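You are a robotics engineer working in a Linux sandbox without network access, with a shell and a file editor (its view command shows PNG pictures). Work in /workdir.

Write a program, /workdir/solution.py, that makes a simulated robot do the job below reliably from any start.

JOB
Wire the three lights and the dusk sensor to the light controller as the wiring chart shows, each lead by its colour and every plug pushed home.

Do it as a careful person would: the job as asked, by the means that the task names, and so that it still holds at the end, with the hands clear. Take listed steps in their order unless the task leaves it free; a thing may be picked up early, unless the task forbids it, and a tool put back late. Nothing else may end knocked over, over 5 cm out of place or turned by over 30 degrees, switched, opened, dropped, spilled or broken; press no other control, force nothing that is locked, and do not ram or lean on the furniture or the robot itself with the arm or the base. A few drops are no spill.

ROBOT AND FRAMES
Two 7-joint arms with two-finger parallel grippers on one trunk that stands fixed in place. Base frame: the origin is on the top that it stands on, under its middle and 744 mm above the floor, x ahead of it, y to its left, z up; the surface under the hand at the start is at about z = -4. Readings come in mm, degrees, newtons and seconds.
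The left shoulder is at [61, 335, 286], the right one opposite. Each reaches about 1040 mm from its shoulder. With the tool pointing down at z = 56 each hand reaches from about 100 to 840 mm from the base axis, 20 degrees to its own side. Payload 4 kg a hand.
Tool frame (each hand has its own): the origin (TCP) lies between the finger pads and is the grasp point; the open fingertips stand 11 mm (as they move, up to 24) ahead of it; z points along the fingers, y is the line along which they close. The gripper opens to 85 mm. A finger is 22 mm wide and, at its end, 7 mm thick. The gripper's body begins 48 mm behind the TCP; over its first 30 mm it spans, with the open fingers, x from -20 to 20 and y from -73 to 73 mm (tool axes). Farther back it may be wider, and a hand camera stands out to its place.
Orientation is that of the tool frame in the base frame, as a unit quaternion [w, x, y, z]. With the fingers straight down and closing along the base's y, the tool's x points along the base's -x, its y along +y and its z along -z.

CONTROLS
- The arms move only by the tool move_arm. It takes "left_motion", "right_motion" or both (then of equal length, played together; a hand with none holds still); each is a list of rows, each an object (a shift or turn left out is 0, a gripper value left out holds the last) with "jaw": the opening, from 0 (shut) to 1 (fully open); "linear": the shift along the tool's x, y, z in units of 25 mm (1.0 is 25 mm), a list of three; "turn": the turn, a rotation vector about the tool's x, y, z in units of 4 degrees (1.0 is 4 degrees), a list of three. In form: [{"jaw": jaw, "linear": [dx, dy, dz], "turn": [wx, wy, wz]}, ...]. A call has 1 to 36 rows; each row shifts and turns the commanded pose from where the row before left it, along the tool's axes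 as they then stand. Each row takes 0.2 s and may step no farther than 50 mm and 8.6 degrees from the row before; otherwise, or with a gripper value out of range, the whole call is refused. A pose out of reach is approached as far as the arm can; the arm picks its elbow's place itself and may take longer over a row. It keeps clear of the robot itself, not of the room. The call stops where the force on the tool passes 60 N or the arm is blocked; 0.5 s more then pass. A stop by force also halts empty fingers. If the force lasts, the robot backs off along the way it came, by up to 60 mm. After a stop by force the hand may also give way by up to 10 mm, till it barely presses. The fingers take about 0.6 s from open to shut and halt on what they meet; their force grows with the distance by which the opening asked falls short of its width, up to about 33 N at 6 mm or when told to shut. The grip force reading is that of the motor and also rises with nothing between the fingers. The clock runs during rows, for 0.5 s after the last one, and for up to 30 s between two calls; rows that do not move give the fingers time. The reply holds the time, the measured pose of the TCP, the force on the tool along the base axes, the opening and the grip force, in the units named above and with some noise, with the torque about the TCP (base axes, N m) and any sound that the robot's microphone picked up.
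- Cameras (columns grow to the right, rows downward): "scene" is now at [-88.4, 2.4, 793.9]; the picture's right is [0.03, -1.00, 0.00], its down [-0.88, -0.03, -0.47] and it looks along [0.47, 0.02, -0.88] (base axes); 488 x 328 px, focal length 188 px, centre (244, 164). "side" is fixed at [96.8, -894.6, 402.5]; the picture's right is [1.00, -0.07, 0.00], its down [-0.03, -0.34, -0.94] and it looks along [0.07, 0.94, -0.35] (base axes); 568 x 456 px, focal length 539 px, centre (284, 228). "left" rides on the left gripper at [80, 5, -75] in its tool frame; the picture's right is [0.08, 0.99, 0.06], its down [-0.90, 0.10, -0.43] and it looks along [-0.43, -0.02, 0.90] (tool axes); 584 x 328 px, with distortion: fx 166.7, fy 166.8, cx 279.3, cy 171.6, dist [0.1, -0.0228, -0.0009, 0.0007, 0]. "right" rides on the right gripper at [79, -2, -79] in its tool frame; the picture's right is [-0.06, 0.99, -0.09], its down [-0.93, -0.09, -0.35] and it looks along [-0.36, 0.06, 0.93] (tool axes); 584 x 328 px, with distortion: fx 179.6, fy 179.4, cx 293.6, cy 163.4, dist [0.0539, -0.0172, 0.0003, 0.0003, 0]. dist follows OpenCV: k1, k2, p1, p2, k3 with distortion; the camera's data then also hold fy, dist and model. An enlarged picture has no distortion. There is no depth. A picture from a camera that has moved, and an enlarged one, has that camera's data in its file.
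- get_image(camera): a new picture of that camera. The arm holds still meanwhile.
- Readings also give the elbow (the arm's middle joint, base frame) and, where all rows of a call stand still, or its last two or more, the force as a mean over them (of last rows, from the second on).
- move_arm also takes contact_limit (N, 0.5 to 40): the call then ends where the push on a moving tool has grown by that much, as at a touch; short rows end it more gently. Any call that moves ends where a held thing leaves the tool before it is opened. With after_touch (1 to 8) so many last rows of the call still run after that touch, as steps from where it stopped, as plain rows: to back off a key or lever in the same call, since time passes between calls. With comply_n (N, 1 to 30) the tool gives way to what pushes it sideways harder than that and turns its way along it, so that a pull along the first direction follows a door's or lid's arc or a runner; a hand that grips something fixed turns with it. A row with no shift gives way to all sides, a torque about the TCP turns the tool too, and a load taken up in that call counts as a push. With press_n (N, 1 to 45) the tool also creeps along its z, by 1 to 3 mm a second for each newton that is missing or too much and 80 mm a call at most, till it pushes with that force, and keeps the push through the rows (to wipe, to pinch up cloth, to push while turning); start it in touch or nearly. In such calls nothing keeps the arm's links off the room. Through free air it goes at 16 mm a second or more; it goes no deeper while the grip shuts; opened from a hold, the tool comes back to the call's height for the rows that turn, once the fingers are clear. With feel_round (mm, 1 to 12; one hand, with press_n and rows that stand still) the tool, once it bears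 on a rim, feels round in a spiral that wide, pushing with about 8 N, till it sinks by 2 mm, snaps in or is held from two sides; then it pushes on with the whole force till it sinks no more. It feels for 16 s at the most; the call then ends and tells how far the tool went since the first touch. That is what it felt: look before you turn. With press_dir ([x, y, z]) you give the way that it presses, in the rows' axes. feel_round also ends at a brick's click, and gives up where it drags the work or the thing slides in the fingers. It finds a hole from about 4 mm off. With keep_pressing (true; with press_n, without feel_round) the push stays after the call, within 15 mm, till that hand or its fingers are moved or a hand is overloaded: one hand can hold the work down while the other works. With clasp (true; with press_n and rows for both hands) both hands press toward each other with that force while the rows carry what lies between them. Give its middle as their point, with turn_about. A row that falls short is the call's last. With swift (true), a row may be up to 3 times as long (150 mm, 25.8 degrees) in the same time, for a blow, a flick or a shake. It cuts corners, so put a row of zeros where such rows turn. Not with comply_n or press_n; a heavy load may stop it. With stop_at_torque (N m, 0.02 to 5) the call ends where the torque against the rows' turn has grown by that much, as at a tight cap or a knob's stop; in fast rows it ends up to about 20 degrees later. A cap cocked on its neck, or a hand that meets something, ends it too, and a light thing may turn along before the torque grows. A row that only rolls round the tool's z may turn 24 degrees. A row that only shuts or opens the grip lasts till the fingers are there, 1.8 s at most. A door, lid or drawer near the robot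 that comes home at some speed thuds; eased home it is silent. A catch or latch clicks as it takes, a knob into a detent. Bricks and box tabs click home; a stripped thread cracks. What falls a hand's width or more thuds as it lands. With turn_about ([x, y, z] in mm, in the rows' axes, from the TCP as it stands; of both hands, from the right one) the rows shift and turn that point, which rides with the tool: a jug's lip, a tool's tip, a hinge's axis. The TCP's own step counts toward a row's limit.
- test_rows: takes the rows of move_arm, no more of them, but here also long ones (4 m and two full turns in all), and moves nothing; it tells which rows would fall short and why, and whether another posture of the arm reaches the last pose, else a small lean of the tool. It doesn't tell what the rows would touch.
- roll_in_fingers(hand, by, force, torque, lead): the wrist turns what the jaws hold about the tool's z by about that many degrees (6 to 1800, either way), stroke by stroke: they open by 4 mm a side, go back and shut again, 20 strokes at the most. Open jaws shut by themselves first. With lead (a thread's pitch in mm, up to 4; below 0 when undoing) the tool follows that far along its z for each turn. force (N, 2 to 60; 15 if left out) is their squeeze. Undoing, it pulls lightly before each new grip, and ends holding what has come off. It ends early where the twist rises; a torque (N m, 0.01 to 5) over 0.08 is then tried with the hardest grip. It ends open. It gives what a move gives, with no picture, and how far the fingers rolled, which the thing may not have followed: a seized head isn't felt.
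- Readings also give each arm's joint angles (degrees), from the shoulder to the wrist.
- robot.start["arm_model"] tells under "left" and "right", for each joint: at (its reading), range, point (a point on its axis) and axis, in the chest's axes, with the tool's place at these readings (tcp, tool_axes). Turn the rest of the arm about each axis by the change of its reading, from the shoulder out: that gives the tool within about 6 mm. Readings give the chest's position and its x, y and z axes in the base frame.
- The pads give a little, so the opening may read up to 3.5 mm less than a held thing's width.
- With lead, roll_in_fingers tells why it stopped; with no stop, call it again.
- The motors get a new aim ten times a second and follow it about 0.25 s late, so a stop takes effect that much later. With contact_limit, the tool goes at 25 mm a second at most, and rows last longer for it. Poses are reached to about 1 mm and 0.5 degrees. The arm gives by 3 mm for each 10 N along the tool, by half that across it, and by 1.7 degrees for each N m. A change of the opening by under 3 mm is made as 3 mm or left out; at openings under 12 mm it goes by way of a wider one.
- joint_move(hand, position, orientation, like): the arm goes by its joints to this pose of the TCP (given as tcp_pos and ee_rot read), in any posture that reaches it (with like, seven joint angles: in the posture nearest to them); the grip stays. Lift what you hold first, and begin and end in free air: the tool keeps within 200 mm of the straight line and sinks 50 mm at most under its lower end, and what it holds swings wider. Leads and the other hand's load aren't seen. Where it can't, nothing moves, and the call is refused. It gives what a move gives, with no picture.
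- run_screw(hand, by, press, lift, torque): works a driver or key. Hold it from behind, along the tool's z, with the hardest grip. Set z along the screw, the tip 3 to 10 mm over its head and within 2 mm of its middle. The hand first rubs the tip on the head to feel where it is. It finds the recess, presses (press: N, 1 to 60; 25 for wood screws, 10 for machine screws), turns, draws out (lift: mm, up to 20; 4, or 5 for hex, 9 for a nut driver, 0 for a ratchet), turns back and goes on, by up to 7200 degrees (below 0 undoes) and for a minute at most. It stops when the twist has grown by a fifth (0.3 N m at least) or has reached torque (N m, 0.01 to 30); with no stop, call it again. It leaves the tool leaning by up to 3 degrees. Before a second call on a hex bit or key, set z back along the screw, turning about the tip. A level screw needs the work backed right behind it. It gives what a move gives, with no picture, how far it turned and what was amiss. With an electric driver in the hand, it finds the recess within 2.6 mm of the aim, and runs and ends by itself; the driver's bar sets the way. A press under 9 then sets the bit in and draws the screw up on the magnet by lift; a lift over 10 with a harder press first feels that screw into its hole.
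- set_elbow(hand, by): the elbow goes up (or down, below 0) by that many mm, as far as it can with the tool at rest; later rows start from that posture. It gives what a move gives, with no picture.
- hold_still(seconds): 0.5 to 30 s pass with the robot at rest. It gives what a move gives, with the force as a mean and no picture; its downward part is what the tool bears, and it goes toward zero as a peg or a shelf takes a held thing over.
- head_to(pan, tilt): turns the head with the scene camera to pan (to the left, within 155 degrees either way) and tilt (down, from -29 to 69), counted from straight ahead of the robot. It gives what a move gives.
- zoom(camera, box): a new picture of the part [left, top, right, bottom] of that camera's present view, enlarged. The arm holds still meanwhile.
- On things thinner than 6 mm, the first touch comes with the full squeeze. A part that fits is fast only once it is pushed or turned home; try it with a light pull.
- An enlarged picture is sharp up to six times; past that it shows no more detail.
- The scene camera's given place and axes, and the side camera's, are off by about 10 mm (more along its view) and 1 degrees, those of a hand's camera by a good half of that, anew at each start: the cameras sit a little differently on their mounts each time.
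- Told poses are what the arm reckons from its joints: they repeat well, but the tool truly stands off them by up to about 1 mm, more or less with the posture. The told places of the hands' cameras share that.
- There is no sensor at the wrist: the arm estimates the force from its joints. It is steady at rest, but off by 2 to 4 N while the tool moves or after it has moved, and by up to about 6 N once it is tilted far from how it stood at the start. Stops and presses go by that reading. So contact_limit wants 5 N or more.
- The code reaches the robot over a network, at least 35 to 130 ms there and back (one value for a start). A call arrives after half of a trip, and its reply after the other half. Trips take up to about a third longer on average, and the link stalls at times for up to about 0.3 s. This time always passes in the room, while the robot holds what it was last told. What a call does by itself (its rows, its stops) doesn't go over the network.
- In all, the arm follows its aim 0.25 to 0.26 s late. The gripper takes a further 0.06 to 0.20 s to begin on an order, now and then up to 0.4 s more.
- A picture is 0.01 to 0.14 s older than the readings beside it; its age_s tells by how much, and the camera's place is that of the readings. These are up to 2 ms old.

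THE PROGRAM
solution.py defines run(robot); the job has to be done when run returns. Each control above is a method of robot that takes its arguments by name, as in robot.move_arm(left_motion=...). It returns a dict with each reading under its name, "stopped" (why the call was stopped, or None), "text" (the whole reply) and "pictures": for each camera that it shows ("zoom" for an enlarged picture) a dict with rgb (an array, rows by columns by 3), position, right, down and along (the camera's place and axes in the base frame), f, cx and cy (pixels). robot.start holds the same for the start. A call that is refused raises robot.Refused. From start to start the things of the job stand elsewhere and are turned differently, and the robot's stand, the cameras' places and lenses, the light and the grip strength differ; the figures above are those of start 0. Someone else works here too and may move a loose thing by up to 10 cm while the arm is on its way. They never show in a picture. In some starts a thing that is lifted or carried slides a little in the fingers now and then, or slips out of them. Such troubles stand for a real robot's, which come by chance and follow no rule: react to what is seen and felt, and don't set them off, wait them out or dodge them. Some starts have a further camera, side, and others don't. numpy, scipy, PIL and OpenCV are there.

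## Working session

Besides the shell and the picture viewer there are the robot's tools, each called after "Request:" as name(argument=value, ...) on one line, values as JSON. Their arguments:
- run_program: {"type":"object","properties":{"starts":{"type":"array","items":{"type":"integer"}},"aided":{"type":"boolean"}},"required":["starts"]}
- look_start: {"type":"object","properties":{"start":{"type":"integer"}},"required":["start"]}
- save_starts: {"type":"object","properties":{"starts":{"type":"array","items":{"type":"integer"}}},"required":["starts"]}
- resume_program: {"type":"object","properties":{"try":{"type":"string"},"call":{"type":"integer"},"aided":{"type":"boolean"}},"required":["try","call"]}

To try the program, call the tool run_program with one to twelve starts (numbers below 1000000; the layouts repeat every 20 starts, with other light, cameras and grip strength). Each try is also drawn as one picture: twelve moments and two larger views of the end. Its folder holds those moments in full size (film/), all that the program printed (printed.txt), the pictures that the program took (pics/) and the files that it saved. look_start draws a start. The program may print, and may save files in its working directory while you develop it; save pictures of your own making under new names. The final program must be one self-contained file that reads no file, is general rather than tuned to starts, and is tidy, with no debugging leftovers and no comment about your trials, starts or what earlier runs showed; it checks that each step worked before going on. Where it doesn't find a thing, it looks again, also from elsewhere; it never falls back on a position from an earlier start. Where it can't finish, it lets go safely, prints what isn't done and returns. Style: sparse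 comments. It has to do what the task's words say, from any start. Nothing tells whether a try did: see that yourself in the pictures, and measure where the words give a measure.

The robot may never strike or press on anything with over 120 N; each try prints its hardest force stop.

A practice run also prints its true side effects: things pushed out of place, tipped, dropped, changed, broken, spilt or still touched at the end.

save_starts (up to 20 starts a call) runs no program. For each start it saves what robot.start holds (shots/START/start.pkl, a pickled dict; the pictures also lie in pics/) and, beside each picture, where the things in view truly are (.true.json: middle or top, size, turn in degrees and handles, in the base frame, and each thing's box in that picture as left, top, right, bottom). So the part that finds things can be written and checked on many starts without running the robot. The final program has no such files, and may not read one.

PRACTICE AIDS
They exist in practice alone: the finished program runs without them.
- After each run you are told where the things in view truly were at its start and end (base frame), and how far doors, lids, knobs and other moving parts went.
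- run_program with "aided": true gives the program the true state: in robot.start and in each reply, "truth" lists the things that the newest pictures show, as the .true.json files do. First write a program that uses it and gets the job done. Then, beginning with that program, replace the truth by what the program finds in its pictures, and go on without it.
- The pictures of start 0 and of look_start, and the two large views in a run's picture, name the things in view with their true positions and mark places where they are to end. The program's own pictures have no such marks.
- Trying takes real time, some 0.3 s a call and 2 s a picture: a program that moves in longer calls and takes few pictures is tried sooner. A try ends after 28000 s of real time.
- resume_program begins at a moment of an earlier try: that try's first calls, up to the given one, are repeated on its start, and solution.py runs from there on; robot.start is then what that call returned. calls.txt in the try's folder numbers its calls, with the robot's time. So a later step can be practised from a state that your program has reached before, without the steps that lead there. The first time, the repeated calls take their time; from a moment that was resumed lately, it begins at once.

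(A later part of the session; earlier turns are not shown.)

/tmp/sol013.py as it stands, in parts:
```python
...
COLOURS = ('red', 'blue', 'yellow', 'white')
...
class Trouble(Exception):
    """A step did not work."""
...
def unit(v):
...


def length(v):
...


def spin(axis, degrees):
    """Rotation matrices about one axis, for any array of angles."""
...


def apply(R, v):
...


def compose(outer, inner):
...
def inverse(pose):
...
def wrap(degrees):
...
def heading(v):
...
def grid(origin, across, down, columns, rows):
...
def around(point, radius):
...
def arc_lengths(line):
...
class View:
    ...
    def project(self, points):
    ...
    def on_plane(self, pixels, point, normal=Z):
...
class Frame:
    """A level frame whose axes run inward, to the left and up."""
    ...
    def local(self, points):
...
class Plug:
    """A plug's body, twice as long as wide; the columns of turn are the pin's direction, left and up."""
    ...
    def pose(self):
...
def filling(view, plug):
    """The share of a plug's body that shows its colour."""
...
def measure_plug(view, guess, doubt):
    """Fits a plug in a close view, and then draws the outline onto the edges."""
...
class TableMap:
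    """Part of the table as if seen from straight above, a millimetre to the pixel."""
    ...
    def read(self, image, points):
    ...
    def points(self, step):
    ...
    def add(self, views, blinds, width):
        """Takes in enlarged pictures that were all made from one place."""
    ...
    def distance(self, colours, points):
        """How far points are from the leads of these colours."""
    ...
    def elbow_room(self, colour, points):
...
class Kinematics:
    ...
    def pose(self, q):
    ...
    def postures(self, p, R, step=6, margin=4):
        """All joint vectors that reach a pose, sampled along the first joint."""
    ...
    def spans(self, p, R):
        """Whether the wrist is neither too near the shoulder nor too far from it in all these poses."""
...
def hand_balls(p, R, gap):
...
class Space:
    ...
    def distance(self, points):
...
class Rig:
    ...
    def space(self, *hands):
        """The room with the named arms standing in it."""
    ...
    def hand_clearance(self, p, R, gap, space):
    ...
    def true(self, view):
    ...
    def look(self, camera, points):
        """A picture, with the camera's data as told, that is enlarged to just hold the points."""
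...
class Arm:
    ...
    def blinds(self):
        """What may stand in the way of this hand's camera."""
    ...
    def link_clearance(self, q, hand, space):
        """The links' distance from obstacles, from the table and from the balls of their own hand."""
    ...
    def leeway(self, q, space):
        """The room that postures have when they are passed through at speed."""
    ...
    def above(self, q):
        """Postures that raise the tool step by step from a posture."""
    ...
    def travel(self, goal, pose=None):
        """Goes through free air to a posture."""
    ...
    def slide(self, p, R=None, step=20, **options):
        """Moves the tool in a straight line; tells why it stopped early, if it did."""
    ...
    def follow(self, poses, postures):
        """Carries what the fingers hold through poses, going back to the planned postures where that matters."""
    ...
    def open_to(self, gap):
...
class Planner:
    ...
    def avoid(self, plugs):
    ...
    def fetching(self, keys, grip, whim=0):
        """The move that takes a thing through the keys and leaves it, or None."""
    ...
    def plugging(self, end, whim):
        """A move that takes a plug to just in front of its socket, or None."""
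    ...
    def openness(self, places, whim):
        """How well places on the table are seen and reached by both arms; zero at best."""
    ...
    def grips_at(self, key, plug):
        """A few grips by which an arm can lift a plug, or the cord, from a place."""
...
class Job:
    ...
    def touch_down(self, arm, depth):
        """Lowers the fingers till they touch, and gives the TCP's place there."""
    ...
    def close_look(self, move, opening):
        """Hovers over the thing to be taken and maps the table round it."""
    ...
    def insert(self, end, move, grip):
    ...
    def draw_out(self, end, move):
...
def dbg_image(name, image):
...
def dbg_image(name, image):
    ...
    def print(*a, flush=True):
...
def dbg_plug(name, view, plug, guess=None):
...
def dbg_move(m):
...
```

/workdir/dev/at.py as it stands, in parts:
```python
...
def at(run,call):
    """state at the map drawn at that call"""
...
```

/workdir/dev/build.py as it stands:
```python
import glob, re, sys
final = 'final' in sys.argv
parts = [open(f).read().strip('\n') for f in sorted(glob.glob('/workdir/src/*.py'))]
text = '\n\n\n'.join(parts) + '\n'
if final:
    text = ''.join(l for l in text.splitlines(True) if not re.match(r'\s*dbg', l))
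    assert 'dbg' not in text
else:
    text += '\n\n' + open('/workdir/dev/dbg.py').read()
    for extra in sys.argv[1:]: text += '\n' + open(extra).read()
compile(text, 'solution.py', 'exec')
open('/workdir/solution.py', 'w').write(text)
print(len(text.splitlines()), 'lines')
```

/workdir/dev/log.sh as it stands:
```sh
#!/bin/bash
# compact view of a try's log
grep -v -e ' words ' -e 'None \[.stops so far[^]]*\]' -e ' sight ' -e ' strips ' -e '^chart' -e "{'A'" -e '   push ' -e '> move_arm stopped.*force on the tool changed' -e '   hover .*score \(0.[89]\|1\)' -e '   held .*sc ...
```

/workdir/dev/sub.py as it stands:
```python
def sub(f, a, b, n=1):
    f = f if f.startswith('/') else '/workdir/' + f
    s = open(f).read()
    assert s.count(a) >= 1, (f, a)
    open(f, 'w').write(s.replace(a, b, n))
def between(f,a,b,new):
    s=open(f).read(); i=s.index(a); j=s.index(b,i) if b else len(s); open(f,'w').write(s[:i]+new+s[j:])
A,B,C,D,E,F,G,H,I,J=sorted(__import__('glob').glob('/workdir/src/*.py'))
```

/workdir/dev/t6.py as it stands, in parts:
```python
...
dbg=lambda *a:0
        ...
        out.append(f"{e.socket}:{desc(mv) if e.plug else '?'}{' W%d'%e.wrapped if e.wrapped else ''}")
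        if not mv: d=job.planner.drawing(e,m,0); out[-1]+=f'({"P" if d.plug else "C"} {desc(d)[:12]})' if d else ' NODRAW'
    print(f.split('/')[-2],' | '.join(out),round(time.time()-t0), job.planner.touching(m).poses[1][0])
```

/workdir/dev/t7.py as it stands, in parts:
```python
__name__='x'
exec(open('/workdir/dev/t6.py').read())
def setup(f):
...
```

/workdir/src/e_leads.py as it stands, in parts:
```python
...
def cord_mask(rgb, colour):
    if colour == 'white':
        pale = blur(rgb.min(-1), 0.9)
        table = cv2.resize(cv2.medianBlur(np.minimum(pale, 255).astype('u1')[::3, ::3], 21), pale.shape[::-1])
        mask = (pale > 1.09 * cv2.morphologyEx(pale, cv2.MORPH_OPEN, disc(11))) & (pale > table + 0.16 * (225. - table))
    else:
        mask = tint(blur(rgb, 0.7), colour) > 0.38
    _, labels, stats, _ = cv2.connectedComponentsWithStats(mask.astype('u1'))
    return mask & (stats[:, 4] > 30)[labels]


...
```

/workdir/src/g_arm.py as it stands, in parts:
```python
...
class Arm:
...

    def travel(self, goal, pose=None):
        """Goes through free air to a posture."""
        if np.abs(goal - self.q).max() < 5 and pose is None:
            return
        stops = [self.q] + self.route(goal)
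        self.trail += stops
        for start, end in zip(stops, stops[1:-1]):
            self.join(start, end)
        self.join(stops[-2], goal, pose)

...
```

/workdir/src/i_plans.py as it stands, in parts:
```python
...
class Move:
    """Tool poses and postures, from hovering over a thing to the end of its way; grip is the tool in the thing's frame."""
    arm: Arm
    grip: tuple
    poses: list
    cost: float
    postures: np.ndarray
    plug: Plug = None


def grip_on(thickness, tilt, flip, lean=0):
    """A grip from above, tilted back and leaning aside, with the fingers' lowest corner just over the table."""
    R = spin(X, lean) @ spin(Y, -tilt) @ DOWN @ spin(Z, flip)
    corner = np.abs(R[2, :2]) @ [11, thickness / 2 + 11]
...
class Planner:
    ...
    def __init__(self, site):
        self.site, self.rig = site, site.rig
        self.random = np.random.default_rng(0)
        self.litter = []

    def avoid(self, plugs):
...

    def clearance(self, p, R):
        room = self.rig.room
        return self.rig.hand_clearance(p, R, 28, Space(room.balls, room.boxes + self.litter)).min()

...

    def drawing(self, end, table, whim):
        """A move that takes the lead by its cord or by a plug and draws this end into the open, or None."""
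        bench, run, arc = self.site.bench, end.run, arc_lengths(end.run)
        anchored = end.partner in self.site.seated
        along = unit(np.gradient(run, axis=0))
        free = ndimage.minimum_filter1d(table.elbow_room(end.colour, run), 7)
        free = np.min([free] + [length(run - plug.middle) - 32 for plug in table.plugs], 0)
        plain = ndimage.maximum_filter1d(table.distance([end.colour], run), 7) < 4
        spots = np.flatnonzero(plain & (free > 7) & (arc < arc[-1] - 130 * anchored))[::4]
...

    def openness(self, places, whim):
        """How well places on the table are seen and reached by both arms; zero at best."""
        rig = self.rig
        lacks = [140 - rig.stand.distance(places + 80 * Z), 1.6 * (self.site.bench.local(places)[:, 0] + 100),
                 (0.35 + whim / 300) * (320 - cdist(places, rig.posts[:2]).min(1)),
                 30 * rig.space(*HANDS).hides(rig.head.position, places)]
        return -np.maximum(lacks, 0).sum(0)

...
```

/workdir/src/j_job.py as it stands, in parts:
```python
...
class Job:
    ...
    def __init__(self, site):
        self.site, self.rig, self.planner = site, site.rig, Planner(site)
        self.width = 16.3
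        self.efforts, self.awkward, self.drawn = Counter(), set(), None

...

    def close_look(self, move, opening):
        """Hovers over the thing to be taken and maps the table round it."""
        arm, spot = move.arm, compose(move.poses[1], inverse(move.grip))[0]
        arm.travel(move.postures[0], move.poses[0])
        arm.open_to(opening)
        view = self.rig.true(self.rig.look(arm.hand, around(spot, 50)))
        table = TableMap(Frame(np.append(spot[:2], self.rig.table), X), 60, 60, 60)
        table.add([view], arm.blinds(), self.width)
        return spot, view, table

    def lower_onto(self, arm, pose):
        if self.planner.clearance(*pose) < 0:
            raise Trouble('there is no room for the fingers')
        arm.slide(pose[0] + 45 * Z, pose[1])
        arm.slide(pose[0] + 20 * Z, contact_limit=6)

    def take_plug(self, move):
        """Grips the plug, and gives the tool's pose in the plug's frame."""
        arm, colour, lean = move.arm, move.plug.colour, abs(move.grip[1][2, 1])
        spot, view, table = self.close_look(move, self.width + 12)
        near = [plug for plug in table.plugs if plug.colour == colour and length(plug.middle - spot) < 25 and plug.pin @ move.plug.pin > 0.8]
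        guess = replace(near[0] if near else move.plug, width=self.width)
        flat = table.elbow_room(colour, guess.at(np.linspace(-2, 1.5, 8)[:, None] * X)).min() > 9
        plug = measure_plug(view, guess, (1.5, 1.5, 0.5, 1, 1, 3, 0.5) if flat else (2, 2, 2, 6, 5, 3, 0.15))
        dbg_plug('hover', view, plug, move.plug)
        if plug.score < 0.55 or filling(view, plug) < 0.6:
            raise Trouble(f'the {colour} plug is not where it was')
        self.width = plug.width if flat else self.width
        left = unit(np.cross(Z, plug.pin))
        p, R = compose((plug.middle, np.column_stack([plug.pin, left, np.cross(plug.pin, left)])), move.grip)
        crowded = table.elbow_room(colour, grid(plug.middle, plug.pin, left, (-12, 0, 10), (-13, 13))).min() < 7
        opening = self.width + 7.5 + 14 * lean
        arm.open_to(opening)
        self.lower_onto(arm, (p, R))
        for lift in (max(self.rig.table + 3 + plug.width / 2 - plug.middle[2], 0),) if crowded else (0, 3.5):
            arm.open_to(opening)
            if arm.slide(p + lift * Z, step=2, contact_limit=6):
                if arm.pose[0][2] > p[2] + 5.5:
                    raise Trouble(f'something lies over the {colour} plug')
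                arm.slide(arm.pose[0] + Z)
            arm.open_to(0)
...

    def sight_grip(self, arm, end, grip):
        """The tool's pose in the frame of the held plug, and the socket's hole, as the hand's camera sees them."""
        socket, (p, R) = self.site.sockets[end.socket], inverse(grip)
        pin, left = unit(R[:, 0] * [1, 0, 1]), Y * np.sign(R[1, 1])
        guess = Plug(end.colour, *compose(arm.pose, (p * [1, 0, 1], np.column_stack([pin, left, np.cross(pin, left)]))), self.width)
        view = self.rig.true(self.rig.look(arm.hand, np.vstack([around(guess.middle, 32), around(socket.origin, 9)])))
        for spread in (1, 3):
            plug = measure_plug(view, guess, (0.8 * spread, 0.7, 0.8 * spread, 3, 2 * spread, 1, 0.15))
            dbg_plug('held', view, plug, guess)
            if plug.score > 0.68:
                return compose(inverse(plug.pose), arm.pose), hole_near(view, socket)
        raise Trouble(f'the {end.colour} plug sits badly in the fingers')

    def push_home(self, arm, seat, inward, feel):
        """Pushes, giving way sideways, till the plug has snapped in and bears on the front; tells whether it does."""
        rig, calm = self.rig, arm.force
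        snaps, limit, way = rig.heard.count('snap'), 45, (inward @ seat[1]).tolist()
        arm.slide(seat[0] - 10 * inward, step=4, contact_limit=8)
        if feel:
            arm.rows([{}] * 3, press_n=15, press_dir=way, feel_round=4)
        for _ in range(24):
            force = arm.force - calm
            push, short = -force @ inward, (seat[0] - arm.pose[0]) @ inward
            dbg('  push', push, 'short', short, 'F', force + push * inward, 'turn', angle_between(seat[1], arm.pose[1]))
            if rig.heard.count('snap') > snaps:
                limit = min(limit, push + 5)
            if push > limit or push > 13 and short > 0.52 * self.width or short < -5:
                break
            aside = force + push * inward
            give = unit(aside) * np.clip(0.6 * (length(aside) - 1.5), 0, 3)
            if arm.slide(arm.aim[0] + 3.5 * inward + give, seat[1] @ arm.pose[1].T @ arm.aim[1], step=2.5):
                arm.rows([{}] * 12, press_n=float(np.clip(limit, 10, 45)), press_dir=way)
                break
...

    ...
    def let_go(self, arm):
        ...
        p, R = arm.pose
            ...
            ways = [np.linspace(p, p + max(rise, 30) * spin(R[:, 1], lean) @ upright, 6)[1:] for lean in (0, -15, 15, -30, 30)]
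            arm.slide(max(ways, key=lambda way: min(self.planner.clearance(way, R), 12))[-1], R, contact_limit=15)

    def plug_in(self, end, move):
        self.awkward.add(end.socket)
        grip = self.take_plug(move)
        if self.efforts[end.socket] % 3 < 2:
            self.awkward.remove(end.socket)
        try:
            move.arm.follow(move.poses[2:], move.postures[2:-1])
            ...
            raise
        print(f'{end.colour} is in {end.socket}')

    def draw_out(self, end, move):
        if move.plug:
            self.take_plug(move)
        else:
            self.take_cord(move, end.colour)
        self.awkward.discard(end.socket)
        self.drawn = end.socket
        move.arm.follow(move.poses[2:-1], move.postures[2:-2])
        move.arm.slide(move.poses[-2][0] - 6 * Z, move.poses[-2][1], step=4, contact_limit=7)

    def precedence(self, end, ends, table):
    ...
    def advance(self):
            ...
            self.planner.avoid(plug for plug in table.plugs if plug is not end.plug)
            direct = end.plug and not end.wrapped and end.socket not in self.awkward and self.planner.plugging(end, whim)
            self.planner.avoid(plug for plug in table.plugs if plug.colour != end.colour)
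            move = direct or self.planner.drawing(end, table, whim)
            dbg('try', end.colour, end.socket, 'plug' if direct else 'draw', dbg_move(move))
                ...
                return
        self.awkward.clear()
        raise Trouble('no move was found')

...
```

View /workdir/dev/m.png

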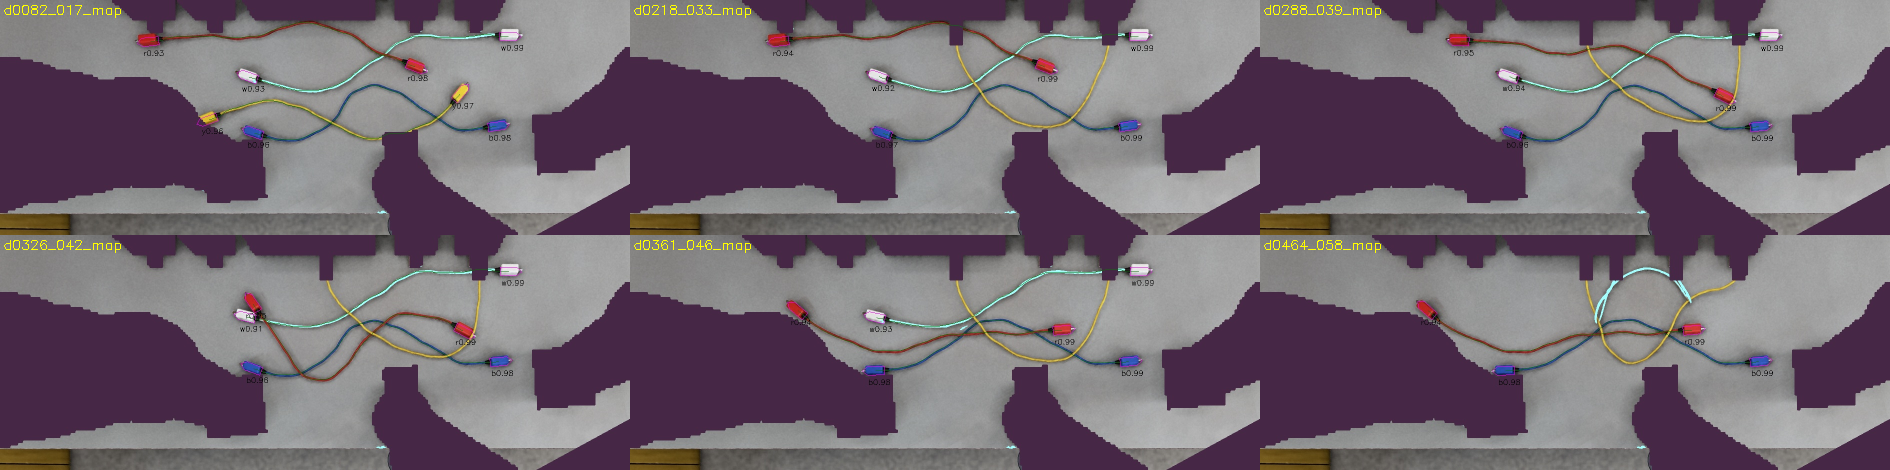

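```bash
cd /workdir && cat > /tmp/e4.py <<'EOF'
import sys,re; sys.path.insert(0,'/workdir/dev')
from sub import *
between(I,'    def drawing(','    def openness','''    def holds(self, end, table):
        """Places along a lead where it can be taken, each with its worth and with the plug there, if any."""
        run, arc = end.run, arc_lengths(end.run)
        free = ndimage.minimum_filter1d(table.elbow_room(end.colour, run), 9)
        free = np.min([free] + [length(run - plug.middle) - 32 for plug in table.plugs], 0)
        plain = ndimage.maximum_filter1d(table.distance([end.colour], run), 7) < 4
        last = arc[-1] - 150 * (end.partner in self.site.seated)
        holds = [(k, free[k], None) for k in np.flatnonzero(plain & (free > 8) & (arc < last))[::4]]
        holds += [(k, table.elbow_room(end.colour, run[k]) - 10, plug)
                  for k in (0, len(run) - 1) for plug in table.plugs if length(plug.middle - run[k]) < 8]
        return [(k, 5 * min(room, 18) - 0.15 * arc[k] - 150 * sum(length(run[k] - spot) < 25 for spot in self.shunned), plug)
                for k, room, plug in holds if arc[k] >= 1.1 * end.wrapped]

    def pulls(self, end, k, table, whim):
        """Ways to draw a lead from a place on it: worth, goal, swing, and where the plug then lies and points."""
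        run, arc = end.run, arc_lengths(end.run)
        along = unit(np.gradient(run, axis=0) * [1, 1, 0])
        choices = range(-120, 121, 30) if k else range(0, 360, 30), (60, 110, 170, 240, 320), (0,) if k else (0, -40, 40, -80, 80)
        turn, far, swing = np.array(list(itertools.product(*choices))).T
        goals = run[k] + far[:, None] * apply(spin(Z, turn), along[k])
        # The plug follows the cord's run until the cord is straight.
        bend = max(k - 25, 0)
        gain, behind = length(goals - run[bend]) - (arc[k] - arc[bend]), unit((run[bend] - goals) * [1, 1, 0])
        reached, following = np.minimum(np.searchsorted(arc, gain), len(run) - 1), (gain < arc[bend])[:, None]
        places = np.where(following, run[reached], goals + arc[k] * behind)
        if k:
            swing = np.clip(wrap(heading(-behind.T) - heading(along[k])), -70, 70)
        yaws = heading(np.where(following, -along[reached], behind).T) if k else heading(-along[0]) + swing
        worth = (np.where(gain < 1.2 * end.wrapped, 0.5 * (gain - 1.2 * end.wrapped) - 200, self.openness(places))
                 + 1.5 * np.minimum(table.elbow_room(end.colour, places), 40) - 0.15 * far - 0.3 * np.abs(swing)
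                 - 0.1 * length(places - self.site.sockets[end.socket].at(-130)) + whim * self.random.random(len(far)))
        inward, left, _ = self.site.bench.local(goals).T
        allowed = (inward < -65) & (inward > -330) & (np.abs(left) < 480) & (gain > 35)
        if end.partner in self.site.seated:
            allowed &= length(goals - run[-1]) < max(arc[-1], 480) - arc[k] - 50
        return zip(*[part[allowed] for part in (worth, goals, swing, places, yaws)])

    def drawing(self, end, table, width, whim):
        """A move that takes the lead by its cord or by a plug and leaves this end easy to plug in, or None."""
        options = [(worth + gain, k, handle, *pull) for k, worth, handle in self.holds(end, table) for gain, *pull in self.pulls(end, k, table, whim)]
        best, top, sequels, grips, tries = None, -np.inf, {}, {}, Counter()
        for worth, k, handle, goal, swing, place, yaw in sorted(options, key=lambda option: -option[0]):
            if worth < top + 45:
                break
            cell = tuple(np.round([*place[:2] / 50, yaw / 30]))
            if cell not in sequels and len(sequels) < 50:
                plug = Plug(end.colour, np.append(place[:2], self.rig.table + width / 2), spin(Z, yaw), width)
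                sequel = self.plugging(replace(end, plug=plug), 0)
                sequels[cell] = min(sequel.cost, 200) if sequel else 260
            worth -= 0.6 * sequels.get(cell, 260)
            if worth > top and tries[k] < 14:
                tries[k] += 1
                first = np.array([*end.run[k], heading(handle.pin if handle else np.gradient(end.run, axis=0)[k]), 0])
                keys = [first, first + [0, 0, 28, 0, 0], *[[*goal + up * Z, first[3] + swing, 0] for up in (28, 12)]]
                if k not in grips:
                    grips[k] = self.grips_at(first, handle)
                if move := next(filter(None, (self.fetching(keys, grip, whim) for grip in grips[k])), None):
                    best, top = replace(move, plug=handle), worth
                    dbg_note = ('draw', end.colour, end.socket, 'at', int(arc_lengths(end.run)[k]), 'P' if handle else 'C', self.site.bench.local(end.run[k])[:2].round(), '>', self.site.bench.local(goal)[:2].round(), 'swing', int(swing), 'worth', int(worth), 'to', self.site.bench.local(place)[:2].round(), 'then', int(sequels.get(cell, 260)), dbg_move(move), len(sequels))
        dbg(*dbg_note) if best else 0
        return best

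''')
sub(I,"def openness(self, places, whim):","def openness(self, places):")
sub(I,'''"""How well places on the table are seen and reached by both arms; zero at best."""''','''"""How free and how well seen places on the table are; zero at best."""''')
sub(I,'''                 (0.35 + whim / 300) * (320 - cdist(places, rig.posts[:2]).min(1)),
                 30 * rig''','''                 0.15 * (320 - cdist(places, rig.posts[:2]).min(1)), 30 * rig''')
sub(I,"self.litter = []\n","self.litter, self.shunned = [], []\n")
sub(I,'''    plug: Plug = None
''','''    plug: Plug = None

    @property
    def spot(self):
        return compose(self.poses[1], inverse(self.grip))[0]
''')
sub(E,"(stats[:, 4] > 30)[labels]","(stats[:, 4] > (70 if colour == 'white' else 30))[labels]")
between(J,'    def close_look','    def sight_grip','''    def close_look(self, move, opening):
        """Hovers over the thing to be taken and maps the table round it."""
        arm = move.arm
        arm.travel(move.postures[0], move.poses[0])
        arm.open_to(opening)
        view = self.rig.true(self.rig.look(arm.hand, around(move.spot, 50)))
        table = TableMap(Frame(np.append(move.spot[:2], self.rig.table), X), 60, 60, 60)
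        table.add([view], arm.blinds(), self.width)
        return view, table

    def lower_onto(self, arm, pose):
        if self.planner.clearance(*pose) < 0:
            raise Trouble('there is no room for the fingers')
        arm.slide(pose[0] + 45 * Z, pose[1])
        if arm.slide(pose[0] + 20 * Z, contact_limit=8) or length(arm.pose[0] - arm.aim[0]) > 3:
            raise Trouble(f'the {arm.hand} hand does not get down there')

    def sight_plug(self, move):
        """The plug as seen from near by, and whether another cord lies where the fingers go."""
        colour = move.plug.colour
        view, table = self.close_look(move, self.width + 12)
        near = [plug for plug in table.plugs if plug.colour == colour and length(plug.middle - move.spot) < 25 and plug.pin @ move.plug.pin > 0.8]
        guess = replace(near[0] if near else move.plug, width=self.width)
        flat = table.elbow_room(colour, guess.at(np.linspace(-2, 1.5, 8)[:, None] * X)).min() > 9
        plug = measure_plug(view, guess, (1.5, 1.5, 0.5, 1, 1, 3, 0.5) if flat else (2, 2, 2, 6, 3, 3, 0.15))
        dbg_plug('hover', view, plug, move.plug)
        if plug.score < 0.55 or filling(view, plug) < 0.6:
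            raise Trouble(f'the {colour} plug is not where it was')
        self.width = plug.width if flat else self.width
        top = plug.at([(x, y, 0.5) for x in np.arange(-0.9, 1, 0.1) for y in (-0.35, 0, 0.35)] + [(x, 0, 0.2) for x in np.arange(-1.6, 1.5, 0.1)])
        flanks = plug.at(grid(-0.35 * Z, X, Y, np.arange(-1, 1, 0.2), np.arange(-1.1, 1.2, 0.2)))
        beside = sum(table.distance([other], flanks).min() < 2 for other in COLOURS if other != colour)
        dbg('  beside', beside, table.elbow_room(colour, view.on_plane(view.project(top), table.frame.origin)).min())
        if beside > 1 or beside and table.elbow_room(colour, view.on_plane(view.project(top), table.frame.origin)).min() < 0.5:
            raise Trouble(f'a cord lies over the {colour} plug')
        return plug, beside

    def take_plug(self, move):
        """Grips the plug, above any cord beside it, and gives the tool's pose in the plug's frame."""
        arm, lean = move.arm, abs(move.grip[1][2, 1])
        plug, crowded = self.sight_plug(move)
        p, R = compose((plug.middle, spin(Z, heading(plug.pin))), move.grip)
        opening = self.width + 7.5 + 14 * lean
        arm.open_to(opening)
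        self.lower_onto(arm, (p, R))
        for lift in (max(self.rig.table + 4.5 + plug.width / 2 - plug.middle[2], 1),) if crowded else (0, 3.5):
            arm.open_to(opening)
            if arm.slide(p + lift * Z, step=2, contact_limit=6):
                arm.slide(arm.pose[0] + 1.5 * Z)
                if crowded:
                    raise Trouble(f'something lies against the {plug.colour} plug')
            if length(arm.pose[0] - p - lift * Z) > 4:
                break
            arm.open_to(0)
            dbg('  grip', lift, arm.gap, arm.force, arm.pose[0] - p)
            if -2 < arm.gap - self.width < 2.3 + 8 * lean:
                return compose(inverse(plug.pose), arm.pose)
        raise Trouble(f'the {plug.colour} plug was not gripped well')

    def take_cord(self, move, colour):
        arm, spot, R = move.arm, move.spot, move.poses[1][1]
        view, table = self.close_look(move, 16)
        dbg_image('cord', view.rgb)
        cord = table.points(1)[table.cords[colour]]
        if not len(cord) or length(cord - spot).min() > 15:
            raise Trouble(f'the {colour} cord is not where it was')
        cord = cord[length(cord - cord[length(cord - spot).argmin()]) < 14]
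        if table.elbow_room(colour, cord).min() < 4.5:
            raise Trouble(f'another cord lies against the {colour} one')
        along = np.linalg.svd(cord - cord.mean(0))[2][0]
        swing = spin(Z, wrap(2 * (heading(along) - heading(R[:, 0]))) / 2)
        self.lower_onto(arm, (cord.mean(0) + swing @ (move.poses[1][0] - spot), swing @ R))
        arm.slide(arm.aim[0] - 14 * Z, step=3, contact_limit=6)
        arm.slide(self.touch_down(arm, 16) + 0.8 * Z)
        arm.open_to(0)
        dbg('  cord grip', arm.gap, arm.force, arm.pose[0][2] - self.rig.table - 24)
        if not 0.6 < arm.gap < 6.5:
            raise Trouble(f'the {colour} cord was not gripped well')

''')
sub(J,"push > 13 and short > 0.52 * self.width","push > 14 and short > 0.6 * self.width")
sub(J,'''    def draw_out(self, end, move):
        if move.plug:''','''    def draw_out(self, end, move):
        self.planner.shunned.append(move.spot)
        if move.plug:''')
sub(J,'''        self.awkward.discard(end.socket)
        self.drawn = end.socket
        move.arm.follow(move.poses[2:-1], move.postures[2:-2])
''','''        self.drawn = end.socket
        move.arm.follow(move.poses[2:-1], move.postures[2:-2])
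        self.planner.shunned.pop()
''')
sub(J,'''        self.awkward.add(end.socket)
        grip = self.take_plug(move)
        if self.efforts[end.socket] % 3 < 2:
            self.awkward.remove(end.socket)
''','''        self.planner.shunned.append(move.spot)
        grip = self.take_plug(move)
        if not self.efforts[end.socket]:
            self.planner.shunned.pop()
''')
sub(J,'''        print(f'{end.colour} is in {end.socket}')''','''        self.planner.shunned.clear()
        print(f'{end.colour} is in {end.socket}')''')
sub(J,"self.efforts, self.awkward, self.drawn = Counter(), set(), None","self.efforts, self.drawn = Counter(), None")
sub(J,"end.socket not in self.awkward and","not self.planner.setbacks(end.plug.middle) and")
sub(J,"self.awkward.clear()","self.planner.shunned.clear()")
sub(J,"self.planner.drawing(end, table, whim)","self.planner.drawing(end, table, self.width, whim)")
sub(I,"150 * sum(length(run[k] - spot) < 25 for spot in self.shunned)","150 * self.setbacks(run[k])")
sub(I,'''    def clearance(self, p, R):''','''    def setbacks(self, point):
        """How many moves that began about here have failed."""
        return sum(length(point - spot) < 20 for spot in self.shunned)

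    def clearance(self, p, R):''')
sub('/workdir/dev/t6.py',"drawing(e,m,0)","drawing(e,m,16,0)")
EOF
python3 /tmp/e4.py; python3 dev/build.py; cat > /tmp/a.py <<'EOF'
exec(open('/workdir/dev/at.py').read())
for call in (218,288,326,361,498,898):
    rig,site,job,m,E=at('013_start222',call); e=E['STEP']; b=site.bench
    job.planner.avoid(p for p in m.plugs if p.colour!='red')
    t=time.time(); job.planner.drawing(e,m,17,0); print(round(time.time()-t))
rig,site,job,m,E=at('013_start222',628); a=rig.arms['right']; sp=rig.space('left')
hand=hand_balls(*a.pose,a.gap); print(a.q,a.leeway(a.q,sp),sp.clearance(hand),a.link_clearance(a.q,hand,sp),(hand[:,2]-hand[:,3]).min()); print(a.above(a.q),a.leeway(a.above(a.q),sp))
EOF
python3 /tmp/a.py; python3 dev/t6.py 'runs/01[01]*/*site.pkl' | sed 's/ | /\n/g' | grep -c NODRAW
```

```text
1965 lines
[0 0s] draw red STEP at 560 P [ -93. -199.] > [-114. -256.] swing 0 worth -224 to [-32. 273.] then 260 l t0 l0 r0 c28 n7 h49 50
13
[0 0s] draw red STEP at 152 C [-58.  81.] > [-149. -141.] swing 2 worth -19 to [-98.   2.] then 129 r t0 l6 r-0 c31 n11 h51 49
16
[0 0s] draw red STEP at 0 P [-98. 124.] > [-102.  184.] swing 40 worth 60 to [-102.  184.] then 76 r t15 l16 r-0 c69 n8 h55 4
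2
[0 0s] draw red STEP at 0 P [-111.  294.] > [-121.  235.] swing 0 worth 36 to [-121.  235.] then 135 r t15 l8 r-0 c88 n7 h53 2
6
[0 0s] draw red STEP at 263 C [-116.  195.] > [-116.   25.] swing -1 worth 5 to [-107.  288.] then 94 r t0 l0 r0 c66 n9 h49 42
10
[0 0s] draw red STEP at 0 P [-147.  472.] > [-149.  362.] swing 40 worth -16 to [-149.  362.] then 136 l t-15F l0 r0 c25 n8 h51 25
5
[87.8 64.5 26.  72.  46.   1.2 33.4] -14.453935959214633 -4.000717767675127 42.994623321932096 30.791718155124165
[[84.  58.5 18.1 71.8 47.5  7.3 38.9]
 [78.  52.7  6.  69.9 51.7 16.3 43.4]
 [72.  48.3 -6.5 65.6 51.5 26.6 51.6]
 [72.  44.5 -6.9 58.  38.5 35.2 66.6]
 [72.  43.2 -8.2 45.8 31.3 46.9 76.8]] [ 0.8  0.9  4.4 54.2 54.2]
1
```

```bash
cd /workdir && cat > /tmp/e5.py <<'EOF'
import sys,re; sys.path.insert(0,'/workdir/dev')
from sub import *
sub(G,'''    def travel(self, goal, pose=None):
        """Goes through free air to a posture."""
        if np.abs(goal - self.q).max() < 5 and pose is None:
            return
''','''    def get_clear(self):
        """Slides the hand out of a tight place."""
        space, (p, R) = self.rig.space(self.other), self.pose
        steps = 70 * np.vstack([Z, *[spin(Z, np.arange(0, 360, 45)) @ spin(X, slant) @ Z for slant in (35, 65)]])
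        room = np.minimum(self.rig.hand_clearance(np.linspace(p + 0 * steps, p + steps, 8), R, self.gap, space), 40)
        for k in np.argsort(-room.mean(0) - steps[:, 2] / 10):
            if room[:, k].min() >= min(room[0, k], 5) and self.kin.spans(p + steps[k], R):
                self.slide(p + steps[k], R, contact_limit=12)
                return

    def travel(self, goal, pose=None):
        """Goes through free air to a posture."""
        if np.abs(goal - self.q).max() < 5 and pose is None:
            return
        for _ in range(2):
            if self.leeway(self.q, self.rig.space(self.other)) < 12:
                self.get_clear()
''')
sub(J,"            arm.slide(max(ways, key=lambda way: min(self.planner.clearance(way, R), 12))[-1], R, contact_limit=15)",
"""            way = max(ways, key=lambda way: min(self.planner.clearance(way, R), 8) + min(self.planner.clearance(way[-1], R), 25) / 5)
            arm.slide(way[-1], R, contact_limit=15)""")
EOF
python3 /tmp/e5.py; python3 dev/build.py; for s in 203 204 206 208; do echo == $s; bash dev/log.sh 013_start$s 140 | grep -v ' try '; done
```

```text
1979 lines
== 203
[61 90s] table -2.16 width 15.56 [-2.0, -3.0, -3.0, -3.0, -3.0, -3.0, -3.0, -3.0]
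[114 146s]   > move_arm stopped in row 2 (left hand): the arm was blocked; the commanded pose is now the measured one ['stops so far: 1', 's
[115 149s]   pushed 28.01 short 0.47 snap 1 off [0.3 1.7]
[166 207s]   pushed 34.17 short 1.99 snap 1 off [-0.   1.6]
[191 228s]   hover white score 0.78 fill 1.0 w 15.13 [-0.6 -0.   0.2] [-1.1 -1.8 -1.4] true (array([-0.2, -0.3,  1.5]), 15.2, 90, 88)
[219 264s]   pushed 32.25 short 1.39 snap 1 off [-0.1  1.1]
[267 319s]   pushed 18.17 short 8.43 snap 0 off [-0.2  2. ]
[276 337s]   > move_arm stopped in row 3 (left hand): it sank and bears again, or is held from two sides; the commanded pose is now the meas
[279 340s]   pushed 16.41 short 8.34 snap 0 off [0.3 2.4]
[288 365s]   > move_arm None ['the left tool went since the first touch: [3.8, 2.8, 2.4]', 'stops so far: 1']
[294 371s]   pushed 32.07 short 2.1 snap 1 off [-0.2  2.1]
[345 425s]   pushed 29.6 short -1.17 snap 1 off [0.1 1.6]
[396 484s]   pushed 45.48 short 0.99 snap 1 off [-0.1  1.2]
the right hand was stopped: stopped in row 3 (right hand): the force on the tool changed by as much as was asked; the commanded pose now lie
[430 524s]   hop off right [18.9 -0.3  8.7 89.  43.5 41.1 85.3] [27.2 -0.6 17.  89.1 43.6 41.2 85.4] [ 0.2 -0.9  0.7]
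the right hand was stopped: stopped in row 3 (right hand): the force on the tool changed by as much as was asked; the commanded pose now lie
the right hand was stopped: stopped in row 3 (right hand): the force on the tool changed by as much as was asked; the commanded pose now lie
[509 596s] draw blue POST at 89.37 False [-197.  228.    3.] turn 30 far 240 worth 100.76 free 16.56 plug to [-113.5  101.8    4.6] r t0F l-
[519 622s]   cord grip 2.4 [0.1 0.4 1.1] 0.46
[584 703s]   pushed 32.74 short 1.0 snap 1 off [-0.5  1.4]
[587 710s]   refused [  59.2   48.7  -32.4   95.   -99.6  -39.1 -142.8] [  32.6   38.1  -42.2   88.9  -44.1   23.3 -151.2]
[637 765s]   pushed 38.48 short 1.38 snap 1 off [-0.2  1.1]
done: all eight plugs are home
== 204
[60 96s] table -3.41 width 16.3 [-4.5, -4.5, -4.5, -4.5, -4.5, -4.5, -4.5, -4.5]
[104 146s]   pushed 25.4 short 0.77 snap 1 off [-0.2  0.5]
[122 156s] draw red STEP at 0.0 True [  5.1 409.6   8.5] turn -90 far 110 worth 56.43 free 203.09 plug to [-96.6 451.7   8.5] l t-15F l0 r0 
[184 244s]   pushed 27.08 short 0.63 snap 1 off [-0.1  0.4]
[231 301s]   pushed 29.19 short 0.12 snap 1 off [0.1 0.4]
[278 363s]   pushed 28.86 short 0.71 snap 1 off [-0.2  0.7]
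[326 417s]   pushed 28.54 short -0.08 snap 1 off [0.1 0.3]
[344 428s] draw yellow C at 74.83 False [-149.   99.    3.] turn 0 far 60 worth 65.86 free 26.82 plug to [-147.8  113.8    6.1] r t0 l0 r0 c
[354 446s]   cord grip 3.3 [-0.7 -1.5  2.5] 0.31
[401 504s]   pushed 23.0 short 1.32 snap 1 off [0.2 0.5]
[450 562s]   pushed 29.41 short 0.48 snap 1 off [-0.2  0.4]
[500 623s]   pushed 39.73 short -1.04 snap 1 off [-0.3 -0.4]
done: all eight plugs are home
== 206
[52 94s] table -3.15 width 15.1 [-3.5, -2.5, -3.5, -3.5, -3.5, -3.5, -3.5, -0.5]
[100 164s]   pushed 17.06 short 0.62 snap 1 off [-0.5  0.8]
[115 182s]   hover blue score 0.75 fill 1.0 w 14.43 [-0.5  0.5  0.9] [ 1.5 13.1 -4.6] true (array([-0.7, -0.1,  2.2]), 14.5, 90, 103)
[140 217s]   pushed 25.88 short -0.01 snap 1 off [-0.   0.8]
the white plug was not gripped well
[172 262s] draw white SPOT at 56.75 False [ -63.9 -243.     3. ] turn 30 far 240 worth 17.59 free 17.1 plug to [-125.   -68.9    4.2] l t0 l
[181 280s]   cord grip 2.4 [-0.2 -0.2  2. ] 0.05
[225 348s]   pushed 21.2 short 0.99 snap 1 off [-0.9  1.1]
[258 402s]   hole 0.01 [ 0.   2.4 -1.4]
the white plug has slid too far in the fingers
[301 462s]   pushed 21.58 short 1.45 snap 1 off [-0.2  1.2]
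[343 515s]   pushed 29.73 short 0.83 snap 1 off [-0.1  0.9]
[381 575s]   pushed 16.34 short 10.56 snap 0 off [ 0.3 -0.4]
[388 590s]   > move_arm stopped in row 3 (left hand): it sank and bears again, or is held from two sides; the commanded pose is now the meas
[393 595s]   pushed 23.35 short 1.91 snap 1 off [-0.3  1.6]
[434 649s]   pushed 22.58 short 2.49 snap 1 off [0.6 2.4]
[474 704s]   pushed 15.23 short 0.23 snap 1 off [-0.1  0.5]
done: all eight plugs are home
== 208
[58 101s] table -7.26 width 15.55 [-8.0, -8.0, -8.0, -8.0, -8.0, -8.0, -6.0, -8.0]
[107 162s]   pushed 27.88 short 1.14 snap 1 off [0.6 0.5]
[156 225s]   pushed 28.89 short 1.36 snap 1 off [0.2 1.1]
[174 235s] draw red STEP at 0.0 True [-55.  372.3   8.5] turn -30 far 240 worth 72.52 free 45.55 plug to [-90.7 134.9   8.5] r t0 l-16 r0 c8
[235 328s]   pushed 19.93 short 2.7 snap 1 off [-0.   0.7]
[283 400s]   pushed 23.0 short 1.59 snap 1 off [-0.1  1.5]
[328 455s]   pushed 18.28 short 2.99 snap 1 off [0.2 1.2]
[347 472s]   hop off left [24.   2.9 -6.4 93.8  6.8 70.6 48.6] [ 16.    3.4 -15.   93.5   7.4  70.8  47.9] [ 0.3  0.2 -0.3]
[374 512s]   pushed 28.3 short 1.91 snap 1 off [-0.1  1.3]
[422 571s]   pushed 26.81 short 0.87 snap 1 off [-0.2  0.7]
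[469 634s]   pushed 22.88 short -0.96 snap 1 off [-0.2 -0.2]
done: all eight plugs are home
```

```bash
cd /workdir && grep -e ' push' -e ' held ' -e ' hole ' -e snap runs/013_start208/log.txt | sed -n '/^\[22[0-9] /,/^\[328 /p' | cut -c1-140 | grep -v '^\[2[5-8]'; grep ' seat ' runs/013_start208/log.txt | cut -c1-140;  grep -e ' push' -e ' held ' -e ' hole ' -e snap -e ' grip ' runs/013_start203/log.txt | sed -n '/^\[2[4-9][0-9] /p' | cut -c1-140; grep -e ' held ' -e ' hole ' -e ' try ' -e ' grip ' -e pushed runs/013_start206/log.txt | sed -n '/^\[24[0-9] /,/^\[434/p' | cut -c1-140
```

```text
[226 318s]   held red score 0.87 fill 0.93 w 15.02 [ 0.  -0.1 -0.8] [0.3 0.3 0.1] true (array([-2.9,  1.1, -0.5]), 15.2, 89, 90)
[226 318s]   hole 0.92 [-0.   1.1 -0.8]
[228 321s]   push -2.2 short 10.71 F [ 0.  -0.6  2.8] turn 0.36
[229 322s]   push 2.4 short 10.01 F [ 0.  -0.7  2.8] turn 0.41
[230 323s]   push 5.21 short 9.41 F [ 0.  -0.9  2.7] turn 0.21
[231 324s]   push 7.9 short 7.71 F [-0.   0.2  1.5] turn 0.37
[232 325s]   push 11.3 short 6.91 F [-0.   0.1  2.6] turn 0.62
[233 326s]   push 12.51 short 4.41 F [ 0.  -0.9  0.8] turn 0.29
[234 327s]   > move_arm None ['heard: snap']
[234 327s]   push 14.41 short 2.6 F [ 0.  -1.7  0.5] turn 0.29
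[235 328s]   push 19.93 short 2.7 F [ 0.  -4.5  2.1] turn 0.22
[235 328s]   pushed 19.93 short 2.7 snap 1 off [-0.   0.7]
[319 445s]   held yellow score 0.91 fill 1.0 w 15.04 [-0.5 -1.  -1.7] [-1.4  0.6 -0.3] true (array([-0.8, -0.4,  0.7]), 15.2, 88, 90)
[319 445s]   hole 0.9 [-0.   0.1 -0.9]
[321 448s]   push 3.71 short 11.29 F [ 0.  -1.5  1. ] turn 0.37
[322 448s]   push 5.99 short 9.48 F [-0.   1.4  4.1] turn 0.11
[323 450s]   push 7.6 short 8.79 F [-0.   0.6  2.6] turn 0.45
[324 451s]   push 9.69 short 7.69 F [-0.   1.4  3.7] turn 0.24
[325 452s]   push 12.2 short 6.98 F [-0.   0.9  3. ] turn 0.27
[326 453s]   > move_arm None ['heard: snap']
[326 453s]   push 12.41 short 3.98 F [ 0.  -1.3 -2.4] turn 0.6
[327 454s]   push 14.99 short 2.98 F [-0.   1.1 -1. ] turn 0.13
[328 455s]   push 18.28 short 2.99 F [-0.   3.4  0.6] turn 0.03
[476 645s]   seat white score 0.92 fill 1.0 w 15.55 [-0.4  0.5  0. ] [-0.2 -0.2 -0.1] true (array([ 0.6, -0.4, -0.3]), 15.2, 91, 90)
[477 645s]   seat white score 0.94 fill 1.0 w 15.46 [0.7 0.  0. ] [1.2 0.  0.1] true (array([ 2.1, -0.4, -1.6]), 15.2, 88, 90)
[478 645s]   seat red score 0.94 fill 1.0 w 15.33 [-0.4 -1.  -0. ] [-0.2 -0.2 -0.1] true (array([-0.2, -0.2, -0.7]), 15.2, 90, 90)
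[479 645s]   seat red score 0.94 fill 1.0 w 15.36 [-0.5 -0.  -0. ] [ 0.  -0.3  0.7] true (array([ 0.4, -0.6, -0.1]), 15.2, 89, 90)
[480 645s]   seat yellow score 0.95 fill 1.0 w 15.42 [-0.4 -0.  -0. ] [ 0.4 -0.3 -1.2] true (array([ 1.7, -1.2, -1.5]), 15.2, 90, 89)
[481 645s]   seat yellow score 0.94 fill 1.0 w 15.42 [-0.7  0.1 -0. ] [-0.3 -0.5 -0.7] true (array([ 0.7, -0.5, -0.5]), 15.2, 91, 90)
[482 645s]   seat blue score 0.94 fill 1.0 w 15.35 [-0.1 -1.1 -0. ] [ 1.  -0.3  0.6] true (array([-0.8, -0.6, -0.4]), 15.2, 90, 89)
[483 645s]   seat blue score 0.94 fill 1.0 w 15.32 [-0.1  0.   0. ] [-0.3 -0.1 -0.1] true (array([ 0.9, -0. , -1. ]), 15.2, 88, 90)
[249 291s]   grip 0 15.7 [ 0.  -0.6 -1. ] [0.2 0.1 0.9]
[261 313s]   held white score 0.93 fill 0.47 w 14.79 [ 0.1 -0.3 -1.9] [-0.3 -5.8  0.1] true (array([-2.1, -0. ,  2. ]), 15.2, 94, 84)
[261 313s]   hole 0.92 [0. 0. 0.]
[263 316s]   push 2.33 short 11.63 F [-0.1  1.1  3. ] turn 0.24
[264 316s]   push 5.92 short 10.33 F [ 0.  -0.1  2.2] turn 0.39
[265 317s]   push 8.83 short 9.54 F [-0.1  1.3  3.1] turn 0.35
[266 318s]   push 12.67 short 9.54 F [-0.1  0.8  1.6] turn 0.4
[267 319s]   push 18.17 short 8.43 F [-0.2  2.4  2.5] turn 0.42
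[267 319s]   pushed 18.17 short 8.43 snap 0 off [-0.2  2. ]
[273 324s]   held white score 0.9 fill 0.3 w 14.82 [ 0.5 -0.4 -0.2] [-0.9 -1.7  0.2] true (array([-2.2,  0.1,  1.5]), 15.2, 90, 88)
[273 324s]   hole 0.95 [-0.  -0.1  0. ]
[276 337s]   > move_arm stopped in row 3 (left hand): it sank and bears again, or is held from two sides; the commanded pose is now the meas
[276 337s]   push 1.23 short 7.38 F [ 0.  -0.4  0.3] turn 3.07
[277 338s]   push 5.96 short 8.26 F [-0.1  0.7 -0.3] turn 0.82
[278 339s]   push 11.94 short 8.36 F [-0.2  2.7  0.5] turn 0.73
[279 340s]   push 16.41 short 8.34 F [-0.2  3.2  2.3] turn 0.43
[279 340s]   pushed 16.41 short 8.34 snap 0 off [0.3 2.4]
[285 346s]   held white score 0.9 fill 0.27 w 14.94 [ 0.4 -0.3 -0.2] [ 0.1 -1.1  0.3] true (array([-1.4,  0.2,  1.6]), 15.2, 89, 89)
[285 346s]   hole 0.95 [0. 0. 0.]
[288 365s]   push 6.98 short 5.92 F [ 0.1 -0.8 -2.1] turn 5.7
[289 366s]   push 13.06 short 7.86 F [ 0.3 -4.6 -4.6] turn 0.91
[290 367s]   push 20.81 short 7.71 F [-0.   0.6  1.6] turn 0.52
[291 368s]   push 22.76 short 6.69 F [-0.2  2.7  2. ] turn 0.43
[292 369s]   push 23.38 short 4.09 F [-0.1  1.2 -0.9] turn 0.62
[293 370s]   > move_arm None ['heard: snap', 'stops so far: 1']
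[293 370s]   push 26.45 short 2.1 F [-0.1  1.7  0.8] turn 0.08
[294 371s]   push 32.07 short 2.1 F [-0.1  1.5  1.4] turn 0.08
[294 371s]   pushed 32.07 short 2.1 snap 1 off [-0.2  2.1]
[246 379s]   grip 0 14.7 [-1.4 -0.3 -1.6] [ 0.6 -0.3 -0.6]
[258 402s]   held white score 0.84 fill 0.43 w 14.19 [-3.  -0.9 -0.1] [ -1.  -14.   -0.2] true (array([-3.3, -1.1,  1.7]), 14.5, 94, 76)
[258 402s]   hole 0.01 [ 0.   2.4 -1.4]
[276 422s] try white D plug l t25 l0 r0 c31 n9 h85
[284 438s]   grip 0 14.7 [ 0.1 -0.8  2.8] [-0.  -0.6  0.5]
[292 453s]   held white score 0.93 fill 0.37 w 14.3 [ 0.1 -0.7 -1.4] [ 0.5 -0.6  0.2] true (array([-1.2,  0.4, -0.6]), 14.5, 89, 89)
[292 453s]   hole 0.87 [-0.  -0.5 -0.3]
[301 462s]   pushed 21.58 short 1.45 snap 1 off [-0.2  1.2]
[313 472s] try red STEP plug r t25 l0 r0 c36 n11 h85
[322 491s]   grip 0 14.7 [-1.3  1.4 -0.9] [-0.2 -0.3 -0.4]
[332 504s]   held red score 0.91 fill 1.0 w 14.15 [ 0.1  0.4 -1. ] [-0.2 -0.3 -0.1] true (array([-0.4,  0.3, -0.2]), 14.5, 89, 90)
[332 504s]   hole 0.89 [-0.   0.3  0.4]
[343 515s]   pushed 29.73 short 0.83 snap 1 off [-0.1  0.9]
[356 528s] try red A plug l t25 l0 r0 c41 n13 h85
[365 546s]   grip 0 14.7 [1.  1.4 1.6] [0.2 0.5 0.1]
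[377 571s]   held red score 0.92 fill 1.0 w 14.15 [ 0.1 -0.1 -1.8] [ 0.  -1.3 -0. ] true (array([-1.9,  0.6,  0.1]), 14.5, 89, 89)
[377 571s]   hole 0.9 [0. 1. 0.]
[381 575s]   pushed 16.34 short 10.56 snap 0 off [ 0.3 -0.4]
[385 577s]   held red score 0.92 fill 1.0 w 14.17 [ 0.3 -0.8 -0.3] [0.2 0.2 0. ] true (array([-1.8,  0.1, -0.3]), 14.5, 88, 90)
[385 577s]   hole 0.92 [0. 0. 0.]
[388 590s]   > move_arm stopped in row 3 (left hand): it sank and bears again, or is held from two sides; the commanded pose is now the meas
[393 595s]   pushed 23.35 short 1.91 snap 1 off [-0.3  1.6]
[405 605s] try yellow SENSOR plug l t14 l0 r-15 c59 n11 h83
[413 620s]   grip 0 14.7 [-1.8 -1.1 -0.2] [-0.1  0.1 -0. ]
[423 638s]   held yellow score 0.82 fill 1.0 w 14.16 [-0.  -0.3 -1.5] [-0.5 -0.8 -0. ] true (array([-1.5,  0.8,  0.3]), 14.5, 89, 89)
[423 638s]   hole 0.89 [-0.  -0.5 -0.9]
[434 649s]   pushed 22.58 short 2.49 snap 1 off [0.6 2.4]
```

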